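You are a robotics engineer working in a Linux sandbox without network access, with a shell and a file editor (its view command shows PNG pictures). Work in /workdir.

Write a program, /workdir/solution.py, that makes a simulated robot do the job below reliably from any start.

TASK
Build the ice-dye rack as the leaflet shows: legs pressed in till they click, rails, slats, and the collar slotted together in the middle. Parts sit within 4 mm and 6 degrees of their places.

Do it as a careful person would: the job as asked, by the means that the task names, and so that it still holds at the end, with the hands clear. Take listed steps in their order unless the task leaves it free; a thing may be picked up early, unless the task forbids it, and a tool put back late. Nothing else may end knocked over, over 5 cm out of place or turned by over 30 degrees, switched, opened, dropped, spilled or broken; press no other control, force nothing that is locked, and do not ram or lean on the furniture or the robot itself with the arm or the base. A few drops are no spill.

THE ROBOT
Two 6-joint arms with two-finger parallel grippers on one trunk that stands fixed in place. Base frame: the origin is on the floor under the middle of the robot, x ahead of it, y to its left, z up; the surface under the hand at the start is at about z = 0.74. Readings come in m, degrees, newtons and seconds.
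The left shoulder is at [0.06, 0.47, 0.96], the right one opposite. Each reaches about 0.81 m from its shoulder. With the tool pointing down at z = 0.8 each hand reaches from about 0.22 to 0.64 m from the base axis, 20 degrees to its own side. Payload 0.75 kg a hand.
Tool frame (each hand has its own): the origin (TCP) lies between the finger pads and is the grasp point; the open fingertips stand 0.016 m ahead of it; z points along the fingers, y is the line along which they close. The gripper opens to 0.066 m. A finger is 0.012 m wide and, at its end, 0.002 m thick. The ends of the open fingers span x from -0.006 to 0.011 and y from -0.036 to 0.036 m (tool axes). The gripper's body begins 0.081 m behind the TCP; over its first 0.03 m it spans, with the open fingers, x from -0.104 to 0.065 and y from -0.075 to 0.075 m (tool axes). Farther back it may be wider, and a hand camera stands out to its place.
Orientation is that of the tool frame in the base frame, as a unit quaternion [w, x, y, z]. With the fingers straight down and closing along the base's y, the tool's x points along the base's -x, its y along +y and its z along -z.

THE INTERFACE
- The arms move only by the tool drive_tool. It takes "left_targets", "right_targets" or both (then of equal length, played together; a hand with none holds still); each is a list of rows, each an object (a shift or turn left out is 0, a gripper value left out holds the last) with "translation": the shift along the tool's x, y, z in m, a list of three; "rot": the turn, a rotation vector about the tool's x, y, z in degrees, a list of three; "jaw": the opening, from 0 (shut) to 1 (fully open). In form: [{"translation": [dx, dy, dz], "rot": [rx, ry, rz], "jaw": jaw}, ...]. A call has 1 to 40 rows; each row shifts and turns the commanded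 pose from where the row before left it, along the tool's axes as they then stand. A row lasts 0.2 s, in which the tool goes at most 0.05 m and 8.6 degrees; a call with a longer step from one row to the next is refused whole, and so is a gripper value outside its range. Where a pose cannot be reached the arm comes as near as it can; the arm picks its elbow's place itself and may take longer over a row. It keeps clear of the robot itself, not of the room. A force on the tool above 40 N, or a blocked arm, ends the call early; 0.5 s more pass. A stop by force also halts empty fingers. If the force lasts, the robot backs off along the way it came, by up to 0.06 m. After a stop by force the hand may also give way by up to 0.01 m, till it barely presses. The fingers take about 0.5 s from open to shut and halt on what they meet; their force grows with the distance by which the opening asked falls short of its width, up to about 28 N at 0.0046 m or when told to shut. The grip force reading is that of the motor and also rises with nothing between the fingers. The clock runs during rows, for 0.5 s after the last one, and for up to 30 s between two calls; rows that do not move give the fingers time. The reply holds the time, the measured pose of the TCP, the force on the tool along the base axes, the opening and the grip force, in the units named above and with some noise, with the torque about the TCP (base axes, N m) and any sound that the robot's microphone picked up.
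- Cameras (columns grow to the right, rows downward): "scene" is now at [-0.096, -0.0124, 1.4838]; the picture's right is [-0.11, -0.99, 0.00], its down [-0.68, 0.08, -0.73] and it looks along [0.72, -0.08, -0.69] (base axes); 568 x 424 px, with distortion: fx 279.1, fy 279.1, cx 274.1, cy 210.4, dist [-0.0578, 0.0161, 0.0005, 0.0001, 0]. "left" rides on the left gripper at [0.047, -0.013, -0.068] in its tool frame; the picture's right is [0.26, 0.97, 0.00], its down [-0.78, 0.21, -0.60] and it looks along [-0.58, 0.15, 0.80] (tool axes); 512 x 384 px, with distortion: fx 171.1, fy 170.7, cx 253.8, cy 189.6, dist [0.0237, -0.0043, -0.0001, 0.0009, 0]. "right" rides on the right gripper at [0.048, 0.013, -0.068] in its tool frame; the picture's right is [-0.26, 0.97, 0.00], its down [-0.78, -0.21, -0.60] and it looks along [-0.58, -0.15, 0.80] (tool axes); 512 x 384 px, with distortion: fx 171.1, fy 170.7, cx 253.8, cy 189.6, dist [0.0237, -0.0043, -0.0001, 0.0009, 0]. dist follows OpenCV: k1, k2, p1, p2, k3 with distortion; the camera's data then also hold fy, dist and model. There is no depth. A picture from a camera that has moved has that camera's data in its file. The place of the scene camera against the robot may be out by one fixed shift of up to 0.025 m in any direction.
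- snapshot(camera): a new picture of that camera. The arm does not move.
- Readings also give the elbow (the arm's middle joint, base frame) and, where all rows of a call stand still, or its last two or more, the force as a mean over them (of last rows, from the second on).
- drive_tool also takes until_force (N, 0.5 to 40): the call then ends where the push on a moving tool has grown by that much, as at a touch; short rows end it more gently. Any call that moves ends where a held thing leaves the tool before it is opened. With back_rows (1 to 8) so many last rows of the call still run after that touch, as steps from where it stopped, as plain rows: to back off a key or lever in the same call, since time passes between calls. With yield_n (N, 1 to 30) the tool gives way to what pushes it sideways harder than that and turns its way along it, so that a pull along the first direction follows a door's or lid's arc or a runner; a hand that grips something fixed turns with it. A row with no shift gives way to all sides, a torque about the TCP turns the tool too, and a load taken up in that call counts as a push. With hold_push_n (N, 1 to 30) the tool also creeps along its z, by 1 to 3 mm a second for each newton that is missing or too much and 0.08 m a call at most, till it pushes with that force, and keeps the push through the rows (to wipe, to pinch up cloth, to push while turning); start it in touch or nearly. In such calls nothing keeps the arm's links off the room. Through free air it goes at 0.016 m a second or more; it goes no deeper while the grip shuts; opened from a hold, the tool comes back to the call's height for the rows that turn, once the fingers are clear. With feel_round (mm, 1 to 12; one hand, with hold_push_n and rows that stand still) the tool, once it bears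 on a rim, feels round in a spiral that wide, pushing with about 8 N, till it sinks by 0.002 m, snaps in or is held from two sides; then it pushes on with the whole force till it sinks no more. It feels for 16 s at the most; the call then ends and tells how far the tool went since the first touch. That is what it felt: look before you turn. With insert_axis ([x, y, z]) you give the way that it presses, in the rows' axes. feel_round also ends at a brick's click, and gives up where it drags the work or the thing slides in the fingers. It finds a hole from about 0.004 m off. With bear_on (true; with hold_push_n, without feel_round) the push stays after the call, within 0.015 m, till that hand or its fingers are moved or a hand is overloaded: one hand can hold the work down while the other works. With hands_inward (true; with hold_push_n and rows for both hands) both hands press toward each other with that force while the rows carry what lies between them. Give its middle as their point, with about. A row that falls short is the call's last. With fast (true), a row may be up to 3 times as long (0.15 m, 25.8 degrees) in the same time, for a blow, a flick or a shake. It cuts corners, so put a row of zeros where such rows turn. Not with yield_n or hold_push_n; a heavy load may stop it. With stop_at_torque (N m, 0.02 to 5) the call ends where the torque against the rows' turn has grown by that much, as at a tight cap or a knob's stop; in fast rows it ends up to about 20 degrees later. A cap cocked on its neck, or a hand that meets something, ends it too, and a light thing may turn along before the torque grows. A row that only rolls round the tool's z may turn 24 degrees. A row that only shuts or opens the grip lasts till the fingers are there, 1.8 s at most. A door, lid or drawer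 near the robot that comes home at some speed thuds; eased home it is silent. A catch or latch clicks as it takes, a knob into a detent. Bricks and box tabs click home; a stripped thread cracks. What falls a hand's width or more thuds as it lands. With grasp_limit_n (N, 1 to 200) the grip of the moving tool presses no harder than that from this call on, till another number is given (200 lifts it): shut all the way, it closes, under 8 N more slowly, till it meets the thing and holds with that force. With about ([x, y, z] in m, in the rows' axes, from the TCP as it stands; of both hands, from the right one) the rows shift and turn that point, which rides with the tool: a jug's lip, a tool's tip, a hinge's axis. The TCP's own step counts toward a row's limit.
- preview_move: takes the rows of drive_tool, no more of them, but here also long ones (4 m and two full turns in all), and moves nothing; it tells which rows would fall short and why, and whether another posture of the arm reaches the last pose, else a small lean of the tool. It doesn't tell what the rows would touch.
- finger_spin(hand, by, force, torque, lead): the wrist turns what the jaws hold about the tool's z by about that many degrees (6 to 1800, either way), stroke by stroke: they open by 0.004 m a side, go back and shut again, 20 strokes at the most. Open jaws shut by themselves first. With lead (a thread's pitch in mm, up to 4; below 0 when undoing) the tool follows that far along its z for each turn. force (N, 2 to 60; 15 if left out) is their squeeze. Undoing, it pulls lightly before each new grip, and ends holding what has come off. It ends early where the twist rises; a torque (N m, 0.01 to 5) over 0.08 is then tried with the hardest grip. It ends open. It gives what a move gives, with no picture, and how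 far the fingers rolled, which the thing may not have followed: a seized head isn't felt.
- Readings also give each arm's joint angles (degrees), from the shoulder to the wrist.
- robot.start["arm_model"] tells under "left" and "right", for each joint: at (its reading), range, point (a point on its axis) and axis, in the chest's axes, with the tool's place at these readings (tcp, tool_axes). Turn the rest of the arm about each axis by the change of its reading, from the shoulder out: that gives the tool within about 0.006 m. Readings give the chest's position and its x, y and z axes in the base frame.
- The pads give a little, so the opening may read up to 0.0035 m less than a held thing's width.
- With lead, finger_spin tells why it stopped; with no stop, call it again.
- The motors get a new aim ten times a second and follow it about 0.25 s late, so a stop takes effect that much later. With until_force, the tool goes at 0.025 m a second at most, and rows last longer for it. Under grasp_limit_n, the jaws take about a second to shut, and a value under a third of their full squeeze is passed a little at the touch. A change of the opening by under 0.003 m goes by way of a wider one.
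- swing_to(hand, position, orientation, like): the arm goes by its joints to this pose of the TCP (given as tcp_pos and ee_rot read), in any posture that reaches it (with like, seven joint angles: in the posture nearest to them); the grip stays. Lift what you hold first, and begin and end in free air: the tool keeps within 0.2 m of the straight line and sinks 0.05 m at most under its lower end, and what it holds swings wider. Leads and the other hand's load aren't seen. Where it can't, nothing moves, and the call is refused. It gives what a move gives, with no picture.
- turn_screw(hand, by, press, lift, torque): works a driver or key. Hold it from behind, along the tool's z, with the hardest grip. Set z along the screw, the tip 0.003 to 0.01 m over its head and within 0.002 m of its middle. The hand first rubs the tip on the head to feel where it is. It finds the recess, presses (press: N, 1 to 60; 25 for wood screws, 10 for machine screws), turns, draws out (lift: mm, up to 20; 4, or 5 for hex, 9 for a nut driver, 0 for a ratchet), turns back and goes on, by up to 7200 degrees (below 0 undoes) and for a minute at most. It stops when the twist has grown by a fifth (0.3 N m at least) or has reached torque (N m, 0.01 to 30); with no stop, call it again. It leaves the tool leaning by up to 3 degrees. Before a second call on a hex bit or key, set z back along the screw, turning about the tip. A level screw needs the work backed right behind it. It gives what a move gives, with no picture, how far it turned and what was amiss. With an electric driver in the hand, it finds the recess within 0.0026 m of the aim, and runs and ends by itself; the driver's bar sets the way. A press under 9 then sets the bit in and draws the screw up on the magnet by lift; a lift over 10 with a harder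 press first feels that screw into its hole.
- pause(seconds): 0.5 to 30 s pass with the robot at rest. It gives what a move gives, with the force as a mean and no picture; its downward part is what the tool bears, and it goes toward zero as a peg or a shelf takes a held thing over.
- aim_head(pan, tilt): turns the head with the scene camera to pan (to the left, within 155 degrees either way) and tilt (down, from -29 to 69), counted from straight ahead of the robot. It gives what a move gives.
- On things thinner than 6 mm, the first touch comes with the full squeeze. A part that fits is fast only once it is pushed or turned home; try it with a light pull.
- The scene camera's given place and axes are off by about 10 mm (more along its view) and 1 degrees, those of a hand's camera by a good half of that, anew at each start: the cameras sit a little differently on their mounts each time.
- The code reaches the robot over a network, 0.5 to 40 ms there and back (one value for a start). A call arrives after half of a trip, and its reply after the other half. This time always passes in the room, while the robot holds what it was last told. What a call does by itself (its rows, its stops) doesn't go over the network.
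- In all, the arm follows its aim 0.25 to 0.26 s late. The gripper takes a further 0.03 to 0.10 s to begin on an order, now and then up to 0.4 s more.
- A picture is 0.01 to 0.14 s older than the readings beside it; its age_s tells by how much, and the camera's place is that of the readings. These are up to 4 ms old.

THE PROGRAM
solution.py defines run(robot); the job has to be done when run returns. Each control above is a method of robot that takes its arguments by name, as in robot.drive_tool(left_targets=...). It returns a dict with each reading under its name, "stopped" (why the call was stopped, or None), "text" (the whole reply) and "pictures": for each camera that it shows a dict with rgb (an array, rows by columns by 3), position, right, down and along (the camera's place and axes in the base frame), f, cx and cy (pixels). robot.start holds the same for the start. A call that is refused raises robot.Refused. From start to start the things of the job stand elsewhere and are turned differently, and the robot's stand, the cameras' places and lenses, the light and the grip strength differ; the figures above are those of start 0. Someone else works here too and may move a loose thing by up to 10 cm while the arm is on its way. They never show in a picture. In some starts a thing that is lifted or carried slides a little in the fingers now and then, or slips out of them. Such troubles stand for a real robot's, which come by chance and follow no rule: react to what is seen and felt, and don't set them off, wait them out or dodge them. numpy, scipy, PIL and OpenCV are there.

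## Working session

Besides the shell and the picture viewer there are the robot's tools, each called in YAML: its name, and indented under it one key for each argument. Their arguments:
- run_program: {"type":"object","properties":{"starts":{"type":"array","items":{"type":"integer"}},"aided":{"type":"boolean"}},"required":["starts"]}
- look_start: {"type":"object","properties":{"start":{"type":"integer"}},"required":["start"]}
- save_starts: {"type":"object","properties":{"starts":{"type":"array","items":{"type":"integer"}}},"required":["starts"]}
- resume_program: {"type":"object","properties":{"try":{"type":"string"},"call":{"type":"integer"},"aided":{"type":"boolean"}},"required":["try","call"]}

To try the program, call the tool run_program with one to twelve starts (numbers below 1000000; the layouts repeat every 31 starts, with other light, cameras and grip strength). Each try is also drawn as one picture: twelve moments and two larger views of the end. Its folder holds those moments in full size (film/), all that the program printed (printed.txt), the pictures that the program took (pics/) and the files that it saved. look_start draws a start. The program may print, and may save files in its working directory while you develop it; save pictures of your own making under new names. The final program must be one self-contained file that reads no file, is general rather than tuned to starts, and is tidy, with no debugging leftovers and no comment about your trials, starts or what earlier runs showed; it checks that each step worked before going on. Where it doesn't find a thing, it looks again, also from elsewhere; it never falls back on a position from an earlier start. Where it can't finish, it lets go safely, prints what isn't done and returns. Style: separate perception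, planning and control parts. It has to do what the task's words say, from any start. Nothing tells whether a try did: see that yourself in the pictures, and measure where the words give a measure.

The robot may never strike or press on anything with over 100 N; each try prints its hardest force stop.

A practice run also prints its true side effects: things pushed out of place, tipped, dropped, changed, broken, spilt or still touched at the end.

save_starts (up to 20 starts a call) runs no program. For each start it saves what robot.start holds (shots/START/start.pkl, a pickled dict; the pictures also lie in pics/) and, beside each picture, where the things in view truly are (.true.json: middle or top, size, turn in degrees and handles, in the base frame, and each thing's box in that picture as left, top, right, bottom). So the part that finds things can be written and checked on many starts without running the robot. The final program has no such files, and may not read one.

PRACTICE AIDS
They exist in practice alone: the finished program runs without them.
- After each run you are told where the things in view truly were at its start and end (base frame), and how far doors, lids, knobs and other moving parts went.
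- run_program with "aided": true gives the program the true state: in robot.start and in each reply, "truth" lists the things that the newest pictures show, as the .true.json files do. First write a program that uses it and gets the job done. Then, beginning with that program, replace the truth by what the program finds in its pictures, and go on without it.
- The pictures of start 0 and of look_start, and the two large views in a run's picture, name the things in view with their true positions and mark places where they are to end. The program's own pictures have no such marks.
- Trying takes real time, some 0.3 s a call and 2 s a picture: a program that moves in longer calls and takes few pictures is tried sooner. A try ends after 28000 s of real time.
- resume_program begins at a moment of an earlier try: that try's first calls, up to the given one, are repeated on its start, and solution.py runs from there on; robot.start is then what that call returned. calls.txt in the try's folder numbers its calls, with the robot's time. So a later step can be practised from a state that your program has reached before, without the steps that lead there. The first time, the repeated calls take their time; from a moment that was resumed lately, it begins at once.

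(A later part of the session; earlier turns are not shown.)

```bash
cd /workdir; cat src/a_geom.py src/b_shapes.py src/c_kin.py
```

```text
"""Builds the ice-dye rack: legs into the pan, rails, slats, and the slotted collar.

Sections: geometry and part models, arm kinematics, perception, planning, control, the job.
Lengths are in metres, angles in radians, poses are 4x4 matrices.
"""
import copy
import functools
import itertools
import math

import cv2
import numpy as np
from scipy.spatial import ConvexHull
from scipy.spatial.transform import Rotation

cv2.setNumThreads(1)

# ======================================================================================
# Geometry
# ======================================================================================
MM = 0.001
DEG = math.pi / 180
EX, EY, EZ = np.eye(3)


def unit(v):
    v = np.asarray(v, float)
    return v / (np.linalg.norm(v, axis=-1, keepdims=True) + 1e-12)


def norm(v):
    return float(np.linalg.norm(v))


def cross(a, b):
    a, b = np.asarray(a), np.asarray(b)
    return np.stack([a[..., 1] * b[..., 2] - a[..., 2] * b[..., 1],
                     a[..., 2] * b[..., 0] - a[..., 0] * b[..., 2],
                     a[..., 0] * b[..., 1] - a[..., 1] * b[..., 0]], -1)


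def skew(v):
    return np.array([[0, -v[2], v[1]], [v[2], 0, -v[0]], [-v[1], v[0], 0.0]])


def rot(vector):
    """Rotation matrix of a rotation vector."""
    return cv2.Rodrigues(np.array(vector, float))[0]


def rotvec(R):
    return Rotation.from_matrix(R).as_rotvec()


def turn_between(a, b):
    """The smallest rotation that takes direction a to direction b."""
    axis = cross(a, b)
    return rot(unit(axis) * math.atan2(norm(axis), float(np.dot(a, b))))


def angle_between(a, b):
    return math.atan2(norm(cross(a, b)), float(np.dot(a, b)))


def wrap(angle):
    return (angle + math.pi) % (2 * math.pi) - math.pi


def pose(p=(0, 0, 0), R=None):
    T = np.eye(4)
    T[:3, 3] = p
    if R is not None:
        T[:3, :3] = R
    return T


def flat_pose(x, y, z, yaw):
    return pose((x, y, z), rot(EZ * yaw))


def inv(T):
    return pose(-T[:3, :3].T @ T[:3, 3], T[:3, :3].T)


def apply(T, points):
    return np.asarray(points) @ T[:3, :3].T + T[:3, 3]


def shifted(T, d):
    return pose(T[:3, 3] + d, T[:3, :3])


def nudged(T, d):
    """T shifted by d[:3] and turned about its own origin by d[3:], both in the parent's axes."""
    return pose(T[:3, 3] + d[:3], rot(d[3:]) @ T[:3, :3])


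def difference(A, B):
    """The nudge that takes pose B to pose A."""
    return np.r_[A[:3, 3] - B[:3, 3], rotvec(A[:3, :3] @ B[:3, :3].T)]


def blend(A, B, share):
    return nudged(A, difference(B, A) * share)


def lever(offset):
    """Turns a nudge about one point into the same motion about a point that lies offset from it."""
    M = np.eye(6)
    M[:3, 3:] = -skew(offset)
    return M


def both(R):
    """Rotates the shift and the turn of a nudge."""
    return np.kron(np.eye(2), R)


def spread(shift, turn, R=None):
    """A nudge's covariance from standard deviations in mm and degrees along the axes R."""
    C = np.diag(np.r_[np.ones(3) * shift * MM, np.ones(3) * turn * DEG] ** 2)
    return C if R is None else both(R) @ C @ both(R).T


def yaw_of(T):
    return math.atan2(T[1, 0], T[0, 0])


# ======================================================================================
# Part models: sharp edges to find in pictures, convex solids for hiding and for collisions
# ======================================================================================
class Shape:
    """A part in its own frame: origin in the middle of its box, x along it, z up as built."""
    SPACING = 1.5 * MM

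    def __init__(self, colour, size, grain=4.0):
        self.colour, self.grain = colour, grain * MM
        self.half = np.array(size) * MM / 2
        self.samples, self.tubes, self.hulls = [], [], []

    def line(self, a, b, n1, n2, w1, w2, convex=True, weight=1.0):
        """An edge between faces with normals n1, n2, which extend from it by the vectors w1, w2."""
        a, b = np.array(a) * MM, np.array(b) * MM
        count = max(1, round(norm(b - a) / self.SPACING))
        for share in (np.arange(count) + 0.5) / count:
            self.samples.append(np.r_[a + (b - a) * share, (b - a) / count, n1, n2,
                                      np.array(w1) * MM, np.array(w2) * MM, convex, weight])

    def circle(self, centre, radius, face1, face2, convex=True, weight=1.0):
        """A round edge about z; each face is (radial and axial normal, radial and axial extent)."""
        count = max(16, round(2 * math.pi * radius * MM / self.SPACING * 1.5))
        for angle in np.arange(count) * 2 * math.pi / count:
            out = np.array([math.cos(angle), math.sin(angle), 0])
            n1, w1, n2, w2 = [out * r + EZ * z for r, z in np.reshape(face1 + face2, (4, 2))]
            self.samples.append(np.r_[(np.array(centre) + out * radius) * MM,
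                                      cross(EZ, out) * 2 * math.pi * radius * MM / count,
                                      unit(n1), unit(n2), w1 * MM, w2 * MM, convex, weight])

    def prism(self, profile, width):
        """The edges of a counter-clockwise (x, z) profile drawn out along y."""
        points = np.array([(x, 0, z) for x, z in profile], float)
        sides = np.roll(points, -1, 0) - points
        normals = unit(cross(EY, sides))
        for i, (a, side, n) in enumerate(zip(points, sides, normals)):
            for y in (EY, -EY):
                self.line(a + y * width / 2, a + side + y * width / 2, y, n, -n * 9, -y * width)
            self.line(a - EY * width / 2, a + EY * width / 2, normals[i - 1], n, -sides[i - 1], side,
                      convex=side @ normals[i - 1] < 0)

    def solid(self, vertices):
        self.hulls.append(np.array(list(vertices), float) * MM)

    def slab(self, profile, width):
        self.solid((x, y, z) for x, z in profile for y in (-width / 2, width / 2))

    def box(self, low, high):
        self.solid(itertools.product(*zip(low, high)))

    def tube(self, x, y, z0, r0, z1, r1):
        self.tubes.append(np.array([x, y, z0, r0, z1, r1]) * MM)
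        self.solid((x + r * math.cos(a), y + r * math.sin(a), z)
                   for z, r in ((z0, r0), (z1, r1)) for a in np.arange(10) * math.pi / 5)

    def finish(self):
        table = np.array(self.samples).reshape(-1, 20)
        self.point, self.along, self.n1, self.n2, self.w1, self.w2 = np.split(table[:, :18], 6, axis=1)
        self.convex, self.weight = table[:, 18] > 0, table[:, 19]
        planes, wire = [], []
        for vertices in self.hulls:
            hull = ConvexHull(vertices)
            planes.append(np.unique(hull.equations.round(5), axis=0))
            for i, j in itertools.combinations(hull.vertices, 2):
                a, b = vertices[i], vertices[j]
                on_both = (np.abs(planes[-1] @ np.c_[[a, b], [1, 1]].T) < 2e-5).all(1)
                if on_both.sum() >= 2:
                    wire.append(np.linspace(a, b, 2 + int(norm(b - a) / self.grain)))
        most = max(len(p) for p in planes)
        self.planes = np.array([np.vstack([p] + [p[:1]] * (most - len(p))) for p in planes])
        wire = np.vstack(wire)
        self.wire = wire[np.unique(np.round(wire / (0.4 * self.grain)), axis=0, return_index=True)[1]]
        self.low, self.high = wire.min(0), wire.max(0)
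        self.corners = np.array(list(itertools.product(*zip(self.low, self.high))))
        self.radius = float(np.linalg.norm(wire, axis=1).max())
        return self

    def clearance(self, points):
        """Roughly the distance of points (own frame) from the part; negative inside."""
        return (self.planes[..., :3] @ points.T + self.planes[..., 3:]).max(1).min(0)

    def hides(self, eye, points, grow=-0.4 * MM):
        """Which points (own frame) the part covers when seen from eye."""
        start = (self.planes[..., :3] @ eye + self.planes[..., 3] - grow)[..., None]
        rate = self.planes[..., :3] @ (points - eye).T
        t = -start / np.where(np.abs(rate) < 1e-9, 1e-9, rate)
        enter = np.maximum(np.where(rate < 0, t, 0).max(1), 0)
        return (enter < np.where(rate >= 0, t, 1).min(1).clip(None, 1)).any(0)

    def outline(self, eye):
        """Edge samples that face the eye: point, step along, step inward, is-silhouette, weight, face extents.

        The pale parts show by their shading alone: there inward means toward the brighter, upturned face.
        """
        sight = eye - self.point
        front1, front2 = (sight * self.n1).sum(1) > 0, (sight * self.n2).sum(1) > 0
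        keep = np.where(self.convex, front1 | front2, front1 & front2)
        near = np.where(front1[:, None], self.w1, self.w2)
        far = np.where(front1[:, None], self.w2, self.w1)
        inward = np.where((front1 != front2)[:, None], -(self.n1 + self.n2), near)
        rim, shaded = front1 != front2, self.colour in ('white', 'plain')
        if shaded:
            inward, rim = inward * np.where(np.where(front1, self.n1[:, 2], self.n2[:, 2]) > 0.5, 1, -1)[:, None], keep
        rows = [np.c_[self.point, self.along, unit(inward), rim, self.weight, near, far][keep]]
        for x, y, z0, r0, z1, r1 in self.tubes:
            offset = eye[:2] - (x, y)
            slope = (r1 - r0) / (z1 - z0)
            cosine = (r0 + slope * (eye[2] - z0)) / max(norm(offset), 1e-6)
            if abs(cosine) > 0.9:
                continue
            count = max(2, round((z1 - z0) / self.SPACING))
            share = ((np.arange(count) + 0.5) / count)[:, None]
            for side in (-1, 1):
                angle = math.atan2(offset[1], offset[0]) + side * math.acos(cosine)
                out = np.array([math.cos(angle), math.sin(angle), 0])
                a, b = np.array([x, y, z0]) + out * r0, np.array([x, y, z1]) + out * r1
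                rest = np.r_[(b - a) / count, out if shaded else -out, 1, 1, -out * 2 * r0, -out * 2 * r0]
                rows.append(np.c_[a + (b - a) * share, np.tile(rest, (count, 1))])
        return np.vstack(rows)


def distance(a, A, b, B, beyond=0.02):
    """Roughly the gap between shapes a and b at poses A and B, up to beyond; negative if they overlap."""
    gap = beyond
    if norm(A[:3, 3] - B[:3, 3]) < a.radius + b.radius + beyond:
        for one, other, T in ((a, b, inv(B) @ A), (b, a, inv(A) @ B)):
            points = apply(T, one.wire)
            points = points[((points > other.low - beyond) & (points < other.high + beyond)).all(1)]
            if len(points):
                gap = min(gap, float(other.clearance(points).min()))
    return gap


def tooth(x0, x1, z0, z1, chamfer=2.1):
    """A chamfered tooth's profile from its right foot to its left foot."""
    return [(x1, z0), (x1, z1 - chamfer), (x1 - chamfer, z1), (x0 + chamfer, z1), (x0, z1 - chamfer), (x0, z0)]


def make_rail():
    shape = Shape('green', (236, 18, 22))
    floor, pitch, notch = 3.0, 36.0, 6.4
    spans = [(2 * pitch + notch, 2 * pitch + notch + 13.8)] + [(k * pitch + notch, (k + 1) * pitch - notch) for k in (1, 0)]
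    spans += [(-b, -a) for a, b in reversed(spans)]
    teeth = [tooth(a, b, floor, 11) for a, b in spans]
    shape.prism([(-118, -11), (118, -11), (118, floor)] + sum(teeth, []) + [(-118, floor)], 18)
    shape.box((-118, -9, -11), (118, 9, floor))
    for profile in teeth:
        shape.slab([(x, z - 2 * (z == floor)) for x, z in profile], 18)
    for x in (-105, 105):
        shape.circle((x, 0, floor), 4.7, (0, 1, 4, 0), (-1, 0, 0, -14))
        shape.circle((x, 0, -11), 4.7, (0, -1, 4, 0), (-1, 0, 0, 14))
    return shape.finish()


def make_wall(colour, length, slot_at, up):
    """A collar wall whose two slots open upward (up = 1) or downward (up = -1)."""
    shape = Shape(colour, (length, 10, 40))
    end, floor, slot = length / 2, -0.3, 5.65
    spans = [(slot_at + slot, end), (slot - slot_at, slot_at - slot), (-end, -slot_at - slot)]
    teeth = [tooth(a, b, floor, 20) for a, b in spans]
    shape.prism([(x * up, z * up) for x, z in [(-end, -20), (end, -20)] + sum(teeth, [])[1:-1]], 10)
    shape.slab([(x, z * up) for x in (-end, end) for z in (-20, floor)], 10)
    for profile in teeth:
        shape.slab([(x, (z - 2 * (z == floor)) * up) for x, z in profile], 10)
    return shape.finish()


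def make_slat():
    shape = Shape('white', (180, 12, 12))
    for out, reach, run, span in rectangle_sides(89.8, 5.8):
        middle = out * reach + EZ * 6
        shape.line(middle - run * span, middle + run * span, EZ, out, -out * 12, -EZ * 12)
    shape.box((-90, -6, -6), (90, 6, 6))
    return shape.finish()


def make_leg():
    shape = Shape('dark', (18, 18, 65))
    low, shoulder, top = -32.5, 20.2, 32.5
    radius, foot, bevel, peg, tip, taper = 9.0, 7.0, 2.1, 3.9, 3.0, 1.8
    shape.tube(0, 0, low, foot, low + bevel, radius)
    shape.tube(0, 0, low + bevel, radius, shoulder, radius)
    shape.tube(0, 0, shoulder, peg, top - taper, peg)
    shape.tube(0, 0, top - taper, peg, top, tip)
    foot_cone, tip_cone = (bevel, foot - radius), (taper, peg - tip)
    shape.circle((0, 0, low), foot, (0, -1, -foot, 0), foot_cone + (radius - foot, bevel))
    shape.circle((0, 0, low + bevel), radius, (1, 0, 0, 40), foot_cone + (foot - radius, -bevel))
    shape.circle((0, 0, shoulder), radius, (0, 1, peg - radius, 0), (1, 0, 0, -40))
    shape.circle((0, 0, top - taper), peg, (1, 0, 0, -10), tip_cone + (tip - peg, taper))
    shape.circle((0, 0, top), tip, (0, 1, -2 * tip, 0), tip_cone + (peg - tip, -taper))
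    return shape.finish()


def make_pan():
    shape = Shape('plain', (270, 200, 24), grain=5.0)
    top, floor, rim, wall, corner, outer, inner = 10.4, -9.0, 12.0, 2.4, 16.0, 13.4, 9.3
    for x, y in itertools.product((-105, 105), (-68, 68)):
        shape.tube(x, y, floor, outer, top, outer)
        shape.circle((x, y, top), outer, (0, 1, inner - outer, 0), (1, 0, 0, floor - top))
        shape.circle((x, y, top), inner, (0, 1, outer - inner, 0), (-1, 0, 0, floor - top))
    for out, reach, run, span in rectangle_sides(134.7, 99.8):
        a, b = out * reach - run * (span - corner), out * reach + run * (span - corner)
        drop = EZ * (-12 - rim)
        shape.line(a + EZ * rim, b + EZ * rim, EZ, out, -out * wall, drop, weight=0.3)
        shape.line(a + EZ * rim - out * wall, b + EZ * rim - out * wall, EZ, -out, out * wall, drop, weight=0.3)
        shape.box(a - run * corner * 0.7 - EZ * 12, b + run * corner * 0.7 - out * wall + EZ * rim)
    shape.box((-131, -96, -12), (131, 96, floor))
    return shape.finish()


def rectangle_sides(hx, hy):
    return (EX, hx, EY, hy), (-EX, hx, EY, hy), (EY, hy, EX, hx), (-EY, hy, EX, hx)


def make_board():
    """The fixed work board with its leg rings and its slat rests; z = 0 is its top."""
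    shape = Shape('grey', (340, 820, 18), grain=8.0)
    for out, reach, run, span in rectangle_sides(170, 410):
        a, b = out * reach - run * span, out * reach + run * span
        shape.line(a, b, EZ, out, -out * 50, -EZ * 9, weight=0.2)
        shape.line(a - EZ * 9, b - EZ * 9, -EZ, out, -out * 50, EZ * 9, weight=0.2)
    shape.box((-170, -410, -9), (170, 410, 0))
    for x, y in itertools.product((30, 105), (-185, -245)):
        shape.box((x - 12, y - 12, 0), (x + 12, y + 12, 6))
    for x in (2, 117):
        shape.box((x - 3, 165, 0), (x + 3, 385, 6))
    return shape.finish()


def make_leaflet():
    """The leaflet and its stand, in the board's frame."""
    shape = Shape('white', (140, 426, 280), grain=12.0)
    shape.slab([(192, -9), (330, -9), (330, 270), (317, 270)], 426)
    return shape.finish()


FINGER = np.array([[(-0.4, 0, 16), (9.8, 0, 16), (9.5, 2.1, 16), (0, 2.1, 16)],
                   [(-17.2, 4.6, -30), (18.1, 4.9, -30), (18.6, 22.1, -30), (-17, 22.1, -30)]])


@functools.lru_cache(maxsize=None)
def make_fingers(gap):
    """The two fingers in the tool's frame at an opening in mm, as the hand's own camera sees them."""
    shape = Shape('dark', (40, 60, 100))
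    for side in (1, -1):
        def placed(points):
            return (np.array(points, float) + EY * gap / 2) * (1, side, 1)

        tip, root = placed(FINGER)
        normals = [unit(cross(root[i] - tip[i], root[(i + 1) % 4] - tip[i])) for i in range(4)]
        normals = [n * np.sign(n @ (root[i] - root.mean(0))) for i, n in enumerate(normals)]
        for i in range(4):
            shape.line(tip[i], root[i], normals[i - 1], normals[i], EZ * 0, EZ * 0, weight=1.0 * (i < 3))
            shape.line(tip[i], tip[(i + 1) % 4], EZ, normals[i], EZ * 0, EZ * 0)
        shape.solid(np.vstack([tip, root]))
        shape.solid(np.vstack([root, placed([(x, y, z) for x, z in ((-23, -51), (-23, -75), (13, -62)) for y in (6, 40)])]))
        shape.solid(placed([(23 + 8 * math.cos(a), y, 8 * math.sin(a) - 51.5)
                            for a in np.arange(10) * math.pi / 5 for y in (7.8, 23.6)]))
    return shape.finish()


@functools.lru_cache(maxsize=None)
def make_gripper(gap):
    """The whole hand in the tool's frame at an opening in mm, for keeping it clear of things."""
    shape = Shape('dark', (170, 150, 250), grain=6.0)
    for side in (1, -1):
        knuckle = [(x, y, z) for x in (-25, 27) for y in (5, 31) for z in (-40, -82)]
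        shape.solid((np.vstack([FINGER.reshape(-1, 3), (-6, 0, 16), (-6, 2, 16)]) + EY * gap / 2) * (1, side, 1))
        shape.solid((np.vstack([FINGER[1], knuckle]) + EY * gap / 2) * (1, side, 1))
    shape.box((-36, -75, -135), (36, 75, -81))
    shape.slab([(-30, -81), (-65, -81), (-106, -105), (-106, -150), (-30, -150)], 84)
    shape.box((30, -28, -110), (66, 28, -62))
    shape.box((-38, -42, -240), (38, 42, -135))
    return shape.finish()


SHAPES = {'board': make_board(), 'pan': make_pan(), 'leg': make_leg(), 'rail': make_rail(), 'slat': make_slat(),
          'long wall': make_wall('blue', 180, 66, 1), 'short wall': make_wall('orange', 136, 46, -1)}
LEAFLET = make_leaflet()
COUNTS = {'board': 1, 'pan': 1, 'rail': 2, 'long wall': 2, 'short wall': 2, 'slat': 5, 'leg': 4}
SPARES = {'leg': 2, 'slat': 2, 'long wall': 1, 'short wall': 1}
TABLE, BOARD_TOP = 0.740, 0.749


# ======================================================================================
# Arm kinematics
# ======================================================================================
HANDS = ('left', 'right')
OTHER = {'left': 'right', 'right': 'left'}
TOOL_DOWN = np.diag([-1.0, 1.0, -1.0])


class Arm:
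    """One arm: waist, shoulder, elbow, forearm roll, wrist pitch, wrist roll.

    The true tool pose differs from the one read by an error vector: joint offsets, sag of the three
    pitch joints per N m, link lengths, a nudge of the base, a local remainder, and the camera's mount.
    """
    UPPER_LEAN = 11.23 * DEG
    PITCHES = [1, 2, 4]
    OFFSETS, SAG, LINKS, BASE, SLACK, MOUNT = (slice(a, b) for a, b in ((0, 6), (6, 9), (9, 12), (12, 18), (18, 24), (24, 30)))
    DOUBT = np.r_[np.full(6, 2.0 * DEG), np.array([0.1, 0.3, 0.4]) * DEG, np.full(3, 1.5 * MM),
                  np.full(3, 4.5 * MM), np.full(3, 0.3 * DEG), np.full(3, 0.45 * MM), np.full(3, 0.12 * DEG),
                  np.array([4.5, 4.5, 6.0]) * MM, np.full(3, 0.4 * DEG)]

    def __init__(self, start, hand):
        model = start['arm_model'][hand]
        points = np.array(model['point'])
        self.shoulder = np.array(start['chest position']) + points[1] @ np.array(start['chest axes'])
        self.links = np.linalg.norm(np.diff([points[1], points[3], points[5], model['tcp']], axis=0), axis=1)
        self.limits = np.array(model['range'])[[0, 1, 3, 4, 5, 6]] * DEG
        self.mount = inv(read_pose(start, hand)) @ camera_pose(start['pictures'][hand])

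    def chain(self, q, longer=0.0):
        """The tool pose, and each joint's axis and a point on it."""
        upper, fore, hand = self.links + longer
        R1 = rot(EZ * q[0])
        side = R1[:, 1]
        elbow = self.shoulder + upper * (rot(side * (q[1] + self.UPPER_LEAN)) @ EZ)
        R3 = rot(side * (q[1] + q[2])) @ R1
        wrist = elbow + fore * R3[:, 2]
        R4 = R3 @ rot(EZ * q[3])
        R5 = R4 @ rot(EY * q[4])
        tool = pose(wrist + hand * R5[:, 2], R5 @ rot(EZ * q[5]))
        axes = np.array([EZ, side, side, R3[:, 2], R4[:, 1], R5[:, 2]])
        return tool, axes, np.array([self.shoulder, self.shoulder, elbow, wrist, wrist, wrist])

    def forward(self, q):
        return self.chain(q)[0]

    def inverse(self, T, longer=0.0, straightest=1.0):
        """Joint angles with the elbow up and the wrist bent one way, for a pose or a stack of poses."""
        upper, fore, hand = self.links + longer
        w = T[..., :3, 3] - hand * T[..., :3, 2] - self.shoulder
        waist = np.arctan2(w[..., 1], w[..., 0])
        bend = np.arccos((((w * w).sum(-1) - upper ** 2 - fore ** 2) / (2 * upper * fore)).clip(-1, straightest))
        lean = (np.arctan2(np.hypot(w[..., 0], w[..., 1]), w[..., 2])
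                - np.arctan2(fore * np.sin(bend), upper + fore * np.cos(bend)))
        c, s, cp, sp = np.cos(waist), np.sin(waist), np.cos(lean + bend), np.sin(lean + bend)
        rows = np.stack([np.stack(row, -1) for row in ((c * cp, s * cp, -sp), (-s, c, 0 * c), (c * sp, s * sp, cp))], -2)
        M = rows @ T[..., :3, :3]
        return np.stack([waist, lean - self.UPPER_LEAN, bend + self.UPPER_LEAN, np.arctan2(M[..., 1, 2], M[..., 0, 2]),
                         np.arccos(M[..., 2, 2].clip(-1, 1)), np.arctan2(M[..., 2, 1], -M[..., 2, 0])], -1)

    def load(self, q):
        """Roughly the torques that the arm's weight puts on the three pitch joints."""
        tool, axes, points = self.chain(q)
        masses = ((0.8, (points[1] + points[2]) / 2, 1), (0.7, (points[2] + points[3]) / 2, 2),
                  (0.9, points[3] + 0.09 * tool[:3, 2], 4))
        return np.array([sum(-9.8 * mass * cross(axes[j], centre - points[j])[2] for mass, centre, last in masses if last >= j)
                         for j in self.PITCHES])

    def true_pose(self, q, error):
        """Where the tool is when the joints read q, and how that depends on the error vector."""
        load = self.load(q)
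        angles = q + error[self.OFFSETS]
        angles[self.PITCHES] += error[self.SAG] * load
        tool, axes, points = self.chain(angles, error[self.LINKS])
        J = np.zeros((6, len(error)))
        J[:, self.OFFSETS] = np.vstack([cross(axes, tool[:3, 3] - points).T, axes.T])
        J[:, self.SAG] = J[:, self.PITCHES] * load
        J[:3, self.LINKS] = np.array([unit(points[2] - points[1]), axes[3], axes[5]]).T
        J[:, self.BASE] = lever(tool[:3, 3] - self.shoulder)
        J[:, self.SLACK] = np.eye(6)
        return nudged(self._base(error) @ tool, error[self.SLACK]), J

    def reading_for(self, T, error):
        """The joint readings at which the tool is truly at T."""
        q = self.rough_reading(nudged(T, -error[self.SLACK]), error)
        q[self.PITCHES] -= error[self.SAG] * self.load(q)
        return q

    def rough_reading(self, T, error):
        """As reading_for, for a stack of poses, leaving out the smallest terms. The elbow stays a little bent."""
        straightest = math.cos(10 * DEG + error[self.OFFSETS][2])
        return self.inverse(inv(self._base(error)) @ T, error[self.LINKS], straightest) - error[self.OFFSETS]

    def _base(self, error):
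        return nudged(pose(self.shoulder), error[self.BASE]) @ pose(-self.shoulder)


def read_pose(reading, hand):
    w, x, y, z = reading[hand + '_ee_rot']
    return pose(reading[hand + '_tcp_pos'], Rotation.from_quat([x, y, z, w]).as_matrix())


def camera_pose(data):
    return pose(data['position'], Rotation.from_matrix(np.array([data['right'], data['down'], data['along']]).T).as_matrix())
```

```bash
cd /workdir; cat src/d_view.py src/e_belief.py
```

```text
# ======================================================================================
# Perception, part 1: one picture
# ======================================================================================
GAMMA = 2.2


def ramp(value, low, high):
    return np.clip((value - low) / (high - low), 0, 1)


def sample(image, uv):
    """Bilinear look-up of an image at pixel positions of any leading shape."""
    flat = np.asarray(uv, np.float32).reshape(-1, 2)
    rows = -(-max(len(flat), 1) // 1024)
    grid = np.zeros((rows * 1024, 2), np.float32)
    grid[:len(flat)] = flat
    values = cv2.remap(image, grid.reshape(rows, 1024, 2), None, cv2.INTER_LINEAR, borderMode=cv2.BORDER_REPLICATE)
    return values.reshape((-1,) + image.shape[2:])[:len(flat)].reshape(np.shape(uv)[:-1] + image.shape[2:])


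class Picture:
    """A camera picture with its lens, and maps of how well each pixel matches the parts' colours."""

    def __init__(self, data):
        self.rgb = np.asarray(data['rgb'], np.float32)
        self.height, self.width = self.rgb.shape[:2]
        self.focal = np.array([data['f'], data.get('fy', data['f'])])
        self.centre = np.array([data['cx'], data['cy']])
        self.dist = np.array(data.get('dist', np.zeros(5)), float)
        self.given = camera_pose(data)
        self.smooth = cv2.GaussianBlur(self.rgb, (0, 0), 0.6)
        self.light = cv2.GaussianBlur((self.rgb / 255) ** GAMMA, (0, 0), 0.6)
        self.maps, self.slopes = self._colour_maps(), {}

    def _colour_maps(self):
        logs = np.log(self.smooth + 10)
        coarse = logs[::4, ::4].reshape(-1, 3)
        tint = coarse - coarse[:, 1:2]
        plain = (coarse[:, 1] > math.log(70)) & (coarse.max(1) < math.log(255)) & (np.abs(tint).max(1) < 0.6)
        plain &= (tint[:, 0] > -0.1) & (tint[:, 2] < 0.1)
        if plain.sum() > 200:
            warmth = tint[:, 0] - tint[:, 2]
            logs = logs - np.median(tint[plain & (warmth <= np.percentile(warmth[plain], 45))], 0).astype(np.float32)
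        r, g, b = np.moveaxis(logs, 2, 0)
        self.level = np.ascontiguousarray((r + g + b) / 3)
        tinted = np.maximum(np.maximum(r, g), b) - np.minimum(np.minimum(r, g), b)
        self.neutral = ramp(tinted, 0.42, 0.2)
        return {'green': ramp(g - np.maximum(r, b), 0.08, 0.3) * ramp(b - r, 0.42, 0.25),
                'blue': ramp(b - np.maximum(r, g), 0.1, 0.4),
                'orange': ramp(r - g, 0.2, 0.45) * ramp(r - b, 0.4, 0.7),
                'grey': ramp(tinted, 0.24, 0.1)}

    def project(self, points):
        """Pixels of points given in the camera's frame."""
        xy = points[..., :2] / np.maximum(points[..., 2:], 1e-3)
        x, y = xy[..., 0], xy[..., 1]
        r2 = np.minimum(x * x + y * y, 4.0)
        k1, k2, p1, p2, k3 = self.dist
        radial = 1 + r2 * (k1 + r2 * (k2 + r2 * k3))
        bent = np.stack([x * radial + 2 * p1 * x * y + p2 * (r2 + 2 * x * x),
                         y * radial + 2 * p2 * x * y + p1 * (r2 + 2 * y * y)], -1)
        return bent * self.focal + self.centre

    def rays(self, uv):
        """Directions in the camera's frame, with z = 1, through pixels."""
        points = np.concatenate([(uv - self.centre) / self.focal, np.ones(np.shape(uv)[:-1] + (1,))], -1)
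        for _ in range(5):
            points[..., :2] += (uv - self.project(points)) / self.focal
        return points

    def inside(self, uv, margin=4):
        return ((uv[..., 0] > margin) & (uv[..., 0] < self.width - 1 - margin)
                & (uv[..., 1] > margin) & (uv[..., 1] < self.height - 1 - margin))

    def paint(self, mask, points):
        """Fills the outline of a convex solid whose corners are given in the camera's frame."""
        ahead = points[:, 2] > 0.005
        if ahead.any():
            front, back = points[ahead][:, None], points[~ahead][None]
            cuts = front + (back - front) * (front[..., 2:] - 0.005) / (front[..., 2:] - back[..., 2:])
            uv = self.project(np.vstack([points[ahead], cuts.reshape(-1, 3)]))
            cv2.fillConvexPoly(mask, cv2.convexHull(np.round(uv.clip(-8000, 8000) * 4).astype(np.int32)), 1, cv2.LINE_8, 2)

    def slope(self, colour, blur):
        """A saturated gradient field that points into things of that colour (or toward the brighter side)."""
        key = (colour if colour in self.maps else 'level', blur)
        if key not in self.slopes:
            soft = cv2.GaussianBlur(self.maps.get(colour, self.level), (0, 0), blur)
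            field = np.dstack([cv2.Sobel(soft, cv2.CV_32F, *order, scale=1 / 8) for order in ((1, 0), (0, 1))])
            knee = (0.12 if colour in self.maps else 0.07) / math.hypot(blur, 0.9)
            self.slopes[key] = field / (np.linalg.norm(field, axis=2, keepdims=True) + np.float32(knee))
        return self.slopes[key]


class Edges:
    """The edge samples of one shape as a picture should show them."""

    def __init__(self, picture, shape, T, blockers=(), cover=None, spacing=1.5):
        """T is the shape's pose in the camera's frame; blockers are (shape, pose) pairs; cover masks the fingers."""
        self.picture, self.shape = picture, shape
        eye = inv(T)[:3, 3]
        table = shape.outline(eye)
        points = apply(T, table[:, :3])
        uv = picture.project(points)
        step = picture.project(points + table[:, 3:6] @ T[:3, :3].T) - uv
        length = np.linalg.norm(step, axis=1)
        normal = unit(step)[:, ::-1] * (1, -1)

        def across(vectors):
            return ((picture.project(points + 0.1 * vectors @ T[:3, :3].T) - uv) * normal).sum(1) * 10

        normal *= np.where(across(table[:, 6:9] * MM) > 0, -1, 1)[:, None]
        rim, near, far = table[:, 9] > 0, np.abs(across(table[:, 11:14])), np.abs(across(table[:, 14:17]))
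        keep = (points[:, 2] > 0.02) & (rim | (np.minimum(near, far) > 2.5))
        ticks = np.floor(np.cumsum(np.where(keep, np.minimum(length, spacing), 0)) / spacing + 0.5)
        keep &= np.diff(ticks, prepend=0) > 0
        keep[keep] = ~shape.hides(eye, table[keep, :3])
        self.possible = int((keep & rim).sum())
        keep &= picture.inside(uv)
        if cover is not None:
            keep[keep] = ~cover[uv[keep, 1].astype(int), uv[keep, 0].astype(int)]
        for other, placed in blockers:
            if keep.any():
                back = inv(placed)
                keep[keep] = ~other.hides(back[:3, 3], apply(back, points[keep]))
        self.local, self.uv, self.normal, self.rim = table[keep, :3], uv[keep], normal[keep], rim[keep]
        self.weight = table[keep, 10] * np.maximum(length[keep], spacing) / 1.5
        self.count = len(self.uv)

    def subset(self, rows):
        part = copy.copy(self)
        for name in ('local', 'uv', 'normal', 'rim', 'weight'):
            setattr(part, name, getattr(self, name)[rows])
        part.count = len(part.uv)
        return part

    def search(self, reach):
        """For each sample, the offset along its normal to the best edge within reach pixels, and its quality."""
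        picture, colour = self.picture, self.shape.colour
        steps = np.arange(-2 * reach - 5, 2 * reach + 6) * 0.5
        line = self.uv[:, None] + self.normal[:, None] * steps[:, None]
        side = self.normal[:, None, ::-1] * (0.8, -0.8)
        profile = (sample(picture.smooth, line - side) + sample(picture.smooth, line + side)) / 2
        change = profile[:, 2:] - profile[:, :-2]
        strength = np.linalg.norm(change, axis=2)[:, 3:-3]
        left, here, right = strength[:, :-2], strength[:, 1:-1], strength[:, 2:]
        noise = 2.0 + 0.02 * profile[:, 5:-5].mean(2)
        quality = here ** 2 / (here ** 2 + noise ** 2 * 2) * (here >= left) * (here > right)
        rim = self.rim[:, None]
        if colour in picture.maps:
            member = sample(picture.maps[colour], line)
            a, b = np.maximum(member[:, 1:-9], member[:, :-10]), member[:, 10:]
            quality *= np.where(rim, a * (1 - 0.7 * b), 0.6 * a * b)
        elif colour == 'dark':
            contrast = np.log((profile[:, :-10].mean(2) + 10) / (profile[:, 10:].mean(2) + 10))
            quality *= np.where(rim, ramp(contrast, -0.05, -0.4), 0.3 * ramp(np.abs(contrast), 0.5, 0.3))
        else:
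            quality *= (change.sum(2)[:, 4:-4] < 0) * sample(picture.neutral, line)[:, 3:-7]
        offsets = steps[5:-5]
        best = (quality * np.exp(-0.5 * (offsets / (0.8 * reach)) ** 2)).argmax(1)
        rows = np.arange(self.count)
        return self.pinpoint(offsets[best]), quality[rows, best]

    def pinpoint(self, offsets):
        """Refines edge offsets in linear light, where blur doesn't favour the brighter side."""
        steps = np.arange(-5, 6) * 0.5
        line = self.uv[:, None] + self.normal[:, None] * (offsets[:, None] + steps)[..., None]
        side = self.normal[:, None, ::-1] * (0.8, -0.8)
        profile = sample(self.picture.light, line - side) + sample(self.picture.light, line + side)
        change = profile[:, 2:] - profile[:, :-2]
        rise = (change * unit(change[:, 3:6].sum(1))[:, None]).sum(2)
        peak = rise[:, 2:-2].argmax(1) + 2
        rows = np.arange(self.count)
        l, c, r = rise[rows, peak - 2], rise[rows, peak], rise[rows, peak + 2]
        return offsets + steps[peak + 1] + (0.5 * (l - r) / np.minimum(l - 2 * c + r, -1e-6)).clip(-0.5, 0.5)

    def gradient(self, points):
        """How each sample's offset along its normal changes with its position in the camera's frame."""
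        pull = self.normal * self.picture.focal / points[:, 2:]
        return np.c_[pull, -(pull * points[:, :2]).sum(1) / points[:, 2]]

    def agreement(self, uv, blur):
        """Per sample, how well the picture shows its edge at the pixels uv (any number of trials)."""
        along = -(sample(self.picture.slope(self.shape.colour, blur), uv) * self.normal.astype(np.float32)).sum(-1)
        return np.where(self.rim, -along if self.shape.colour == 'dark' else along, 0) * self.picture.inside(uv, 1)


def square_root(covariance):
    values, vectors = np.linalg.eigh(covariance)
    return vectors * np.sqrt(values.clip(0, None))


def image_motion(picture, camera, points, pivot):
    """Pixel motion (N, 2, 6) of points (camera frame) per nudge about pivot, given in the camera's parent frame."""
    depth = points[:, 2]
    rows = np.zeros((len(points), 2, 3))
    rows[:, 0, 0], rows[:, 1, 1] = picture.focal[0] / depth, picture.focal[1] / depth
    rows[:, :, 2] = -picture.focal * points[:, :2] / depth[:, None] ** 2
    rows = rows @ camera[:3, :3].T
    return np.concatenate([rows, cross((apply(camera, points) - pivot)[:, None], rows)], 2)


def best_overlay(edge_sets, motions, root, rng, trials=1500):
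    """The likeliest displacement (a draw from root @ normal) that lays the silhouettes onto the picture's edges."""
    total = sum(e.rim.sum() for e in edge_sets)
    picks = [np.flatnonzero(e.rim)[::max(1, round(min(total / 260, e.rim.sum() / 25)))] for e in edge_sets]
    modes = [m[p] @ root for m, p in zip(motions, picks)]
    stacked = np.concatenate(modes).reshape(-1, root.shape[1])
    if len(stacked) < 16:
        return np.zeros(len(root))
    _, size, basis = np.linalg.svd(stacked / math.sqrt(len(stacked) / 2), full_matrices=False)
    if size[0] < 0.8:
        return np.zeros(len(root))
    modes = [(m @ basis.T).astype(np.float32) for m in modes]
    parts = [e.subset(p) for e, p in zip(edge_sets, picks)]
    worth = sum(e.weight.clip(0, 1).sum() for e in parts)
    draws = rng.normal(size=(int(trials * min(1, size[0] * size[1] / 30 + 0.15)), len(size))) * 1.3
    draws[:, 3:] *= 0.3
    draws[0] = 0
    for blur, spread in ((3.0, 2.0), (2.0, 1.2), (1.2, 0.6), (1.0, 0.3), (0.8, 0)):
        score = -0.004 * (draws ** 2).sum(1)
        for e, m in zip(parts, modes):
            uv = e.uv.astype(np.float32) + (draws.astype(np.float32) @ m.reshape(-1, len(size)).T).reshape(len(draws), -1, 2)
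            score += e.agreement(uv, blur) @ e.weight.clip(0, 1) / worth
        best = draws[np.argsort(-score)[:int(4 + 10 * spread)]]
        noise = rng.normal(size=(300 // len(best), len(best), len(size))) * np.minimum(spread / (size + 1e-9), 0.6)
        noise[0] = 0
        draws = (best + noise).reshape(-1, len(size))
    return root @ basis.T @ best[0]


# ======================================================================================
# Perception, part 2: one Kalman filter over the cameras, the arms and the parts
# ======================================================================================
class Part:
    """A thing on the table. Its pose is kept relative to its parent: None (the room), a hand, or the pan."""

    def __init__(self, kind, rows):
        self.kind, self.shape, self.rows = kind, SHAPES[kind], rows
        self.parent = self.local = None
        self.lost = True
        self.sightings = 0
        self.seat = None


class Belief:
    """The estimated errors of the scene camera and both arms, the parts' poses, and their joint covariance."""

    def __init__(self, start):
        self.arms = {hand: Arm(start, hand) for hand in HANDS}
        self.rows = {'scene': slice(0, 6), 'left': slice(6, 36), 'right': slice(36, 66)}
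        self.errors = np.zeros(66)
        kinds = [kind for kind, count in COUNTS.items() for _ in range(count + SPARES.get(kind, 0))]
        self.parts = [Part(kind, slice(66 + 6 * i, 72 + 6 * i)) for i, kind in enumerate(kinds)]
        self.board, self.pan = self.parts[:2]
        doubt = np.r_[np.full(3, 15 * MM), np.full(3, 1.0 * DEG), Arm.DOUBT, Arm.DOUBT, np.zeros(6 * len(kinds))]
        self.P = np.diag(doubt ** 2)
        self.q, self.gap, self.seen_at = {}, {}, {}
        self.read(start)

    def read(self, reading):
        for hand in HANDS:
            self.q[hand] = self.arms[hand].inverse(read_pose(reading, hand))
            self.gap[hand] = max(0.0, reading[hand + '_finger_gap'])
        self._cache = {}

    def error(self, hand):
        return self.errors[self.rows[hand]]

    def pose(self, thing):
        return self.locate(thing)[0]

    def locate(self, thing):
        """The pose of a hand or a part, and the Jacobian from the filter's state to its nudge."""
        if thing not in self._cache:
            T, J = np.eye(4), np.zeros((6, len(self.P)))
            if thing in HANDS:
                T, J[:, self.rows[thing]] = self.arms[thing].true_pose(self.q[thing], self.error(thing))
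            elif thing is not None:
                T, J = self._child(thing.parent, thing.local, thing.rows)
            self._cache[thing] = T, J
        return self._cache[thing]

    def _child(self, parent, local, rows):
        base, J = self.locate(parent)
        T = base @ local
        J = lever(T[:3, 3] - base[:3, 3]) @ J
        J[:, rows] += both(base[:3, :3])
        return T, J

    def camera(self, name, given):
        if name == 'scene':
            return self._child(None, nudged(given, self.errors[self.rows[name]]), self.rows[name])
        end = self.rows[name].stop
        return self._child(name, nudged(self.arms[name].mount, self.error(name)[Arm.MOUNT]), slice(end - 6, end))

    def relative(self, located, origin):
        """The pose of one located thing and the Jacobian of its nudge as seen from another."""
        (T, J), (base, J_base) = located, origin
        return T, J - lever(T[:3, 3] - base[:3, 3]) @ J_base

    def doubt(self, thing, origin):
        """The covariance of thing's pose relative to origin, in the room's axes."""
        J = self.relative(self.locate(thing), self.locate(origin))[1]
        return J @ self.P @ J.T

    def loosen(self, part, covariance):
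        """Adds doubt, given in the room's axes, to a part's pose."""
        turn = both(self.pose(part.parent)[:3, :3])
        self.P[part.rows, part.rows] += turn.T @ covariance @ turn

    def wander(self, part):
        """How far a part may have been jogged, or have slid in the fingers."""
        T = self.pose(part)
        if part.parent in HANDS:
            tool = self.pose(part.parent)
            arm = lever(T[:3, 3] - tool[:3, 3])
            return arm @ spread(np.array([5, 0.5, 5]), np.array([1.5, 7, 1.5]), tool[:3, :3]) @ arm.T
        if part is self.pan:
            return spread(np.array([8, 8, 0.1]), np.array([0.02, 0.02, 3]))
        if part.kind == 'leg':
            return spread(6, np.array([5, 5, 0.1]), T[:3, :3])
        return spread(np.array([8, 5, 4]), 4, T[:3, :3])

    def age(self, hand):
        """The arm's local error is only as well known as the posture is near that of the last picture."""
        keep = math.exp(-norm(self.q[hand] - self.seen_at.get(hand, self.q[hand])) / (30 * DEG))
        self.seen_at[hand] = self.q[hand]
        rows = np.arange(len(self.P))[self.rows[hand]][Arm.SLACK]
        self.errors[rows] *= keep
        self.P[rows] *= keep
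        self.P[:, rows] *= keep
        self.P[rows, rows] += (1 - keep ** 2 + 0.04) * Arm.DOUBT[Arm.SLACK] ** 2
        self._cache = {}

    def put(self, part, T, covariance, parent=None):
        """Starts a part afresh at a pose in its parent's frame."""
        part.parent, part.local = parent, T
        self.P[part.rows] = self.P[:, part.rows] = 0
        self.P[part.rows, part.rows] = covariance
        self._cache = {}

    def attach(self, part, parent):
        """From now on the part rides with parent."""
        origin = self.locate(parent)
        T, J = self.relative(self.locate(part), origin)
        F = np.eye(len(self.P))
        F[part.rows] = both(origin[0][:3, :3]).T @ J
        self.P = F @ self.P @ F.T
        part.parent, part.local = parent, inv(origin[0]) @ T
        self._cache = {}

    def shift(self, part, T):
        """Moves a part's estimate to T and leaves its covariance."""
        part.local = inv(self.pose(part.parent)) @ T
        self._cache = {}

    def fuse(self, predict, measured, information, pull=np.zeros(6)):
        """Iterated update by a measured pose. predict() gives the expected pose and its Jacobian."""
        total = np.zeros(len(self.P))
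        for _ in range(3):
            expected, H = predict()
            cross_covariance = self.P @ H.T
            gain = cross_covariance @ np.linalg.inv(np.eye(6) + information @ H @ cross_covariance)
            step = gain @ (information @ (difference(measured, expected) + H @ total) + pull) - total
            total += step
            self._correct(step)
            if np.abs(step).max() < 0.003:
                break
        self.P -= gain @ information @ cross_covariance.T
        self.P = (self.P + self.P.T) / 2

    def _correct(self, step):
        self.errors += step[:len(self.errors)]
        for part in self.parts:
            if part.local is not None:
                part.local = nudged(part.local, step[part.rows])
        self._cache = {}

    def pin(self, thing, origin, T, information):
        """Fuses the knowledge that thing lies at T in origin's frame; information is in origin's axes."""
        def predict():
            base = self.locate(origin)
            placed, J = self.relative(self.locate(thing), base)
            return inv(base[0]) @ placed, both(base[0][:3, :3]).T @ J

        self.fuse(predict, T, information)

    def save(self):
        return self.errors.copy(), self.P.copy(), [dict(vars(part)) for part in self.parts]

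    def restore(self, saved):
        self.errors, self.P, self._cache = saved[0].copy(), saved[1].copy(), {}
        for part, fields in zip(self.parts, saved[2]):
            vars(part).update(fields)

    def of_kind(self, kind):
        return [part for part in self.parts if part.kind == kind]

    def placed(self, *without):
        """(shape, pose) of every part that has a pose."""
        return [(part.shape, self.pose(part)) for part in self.parts if part.local is not None and part not in without]
```

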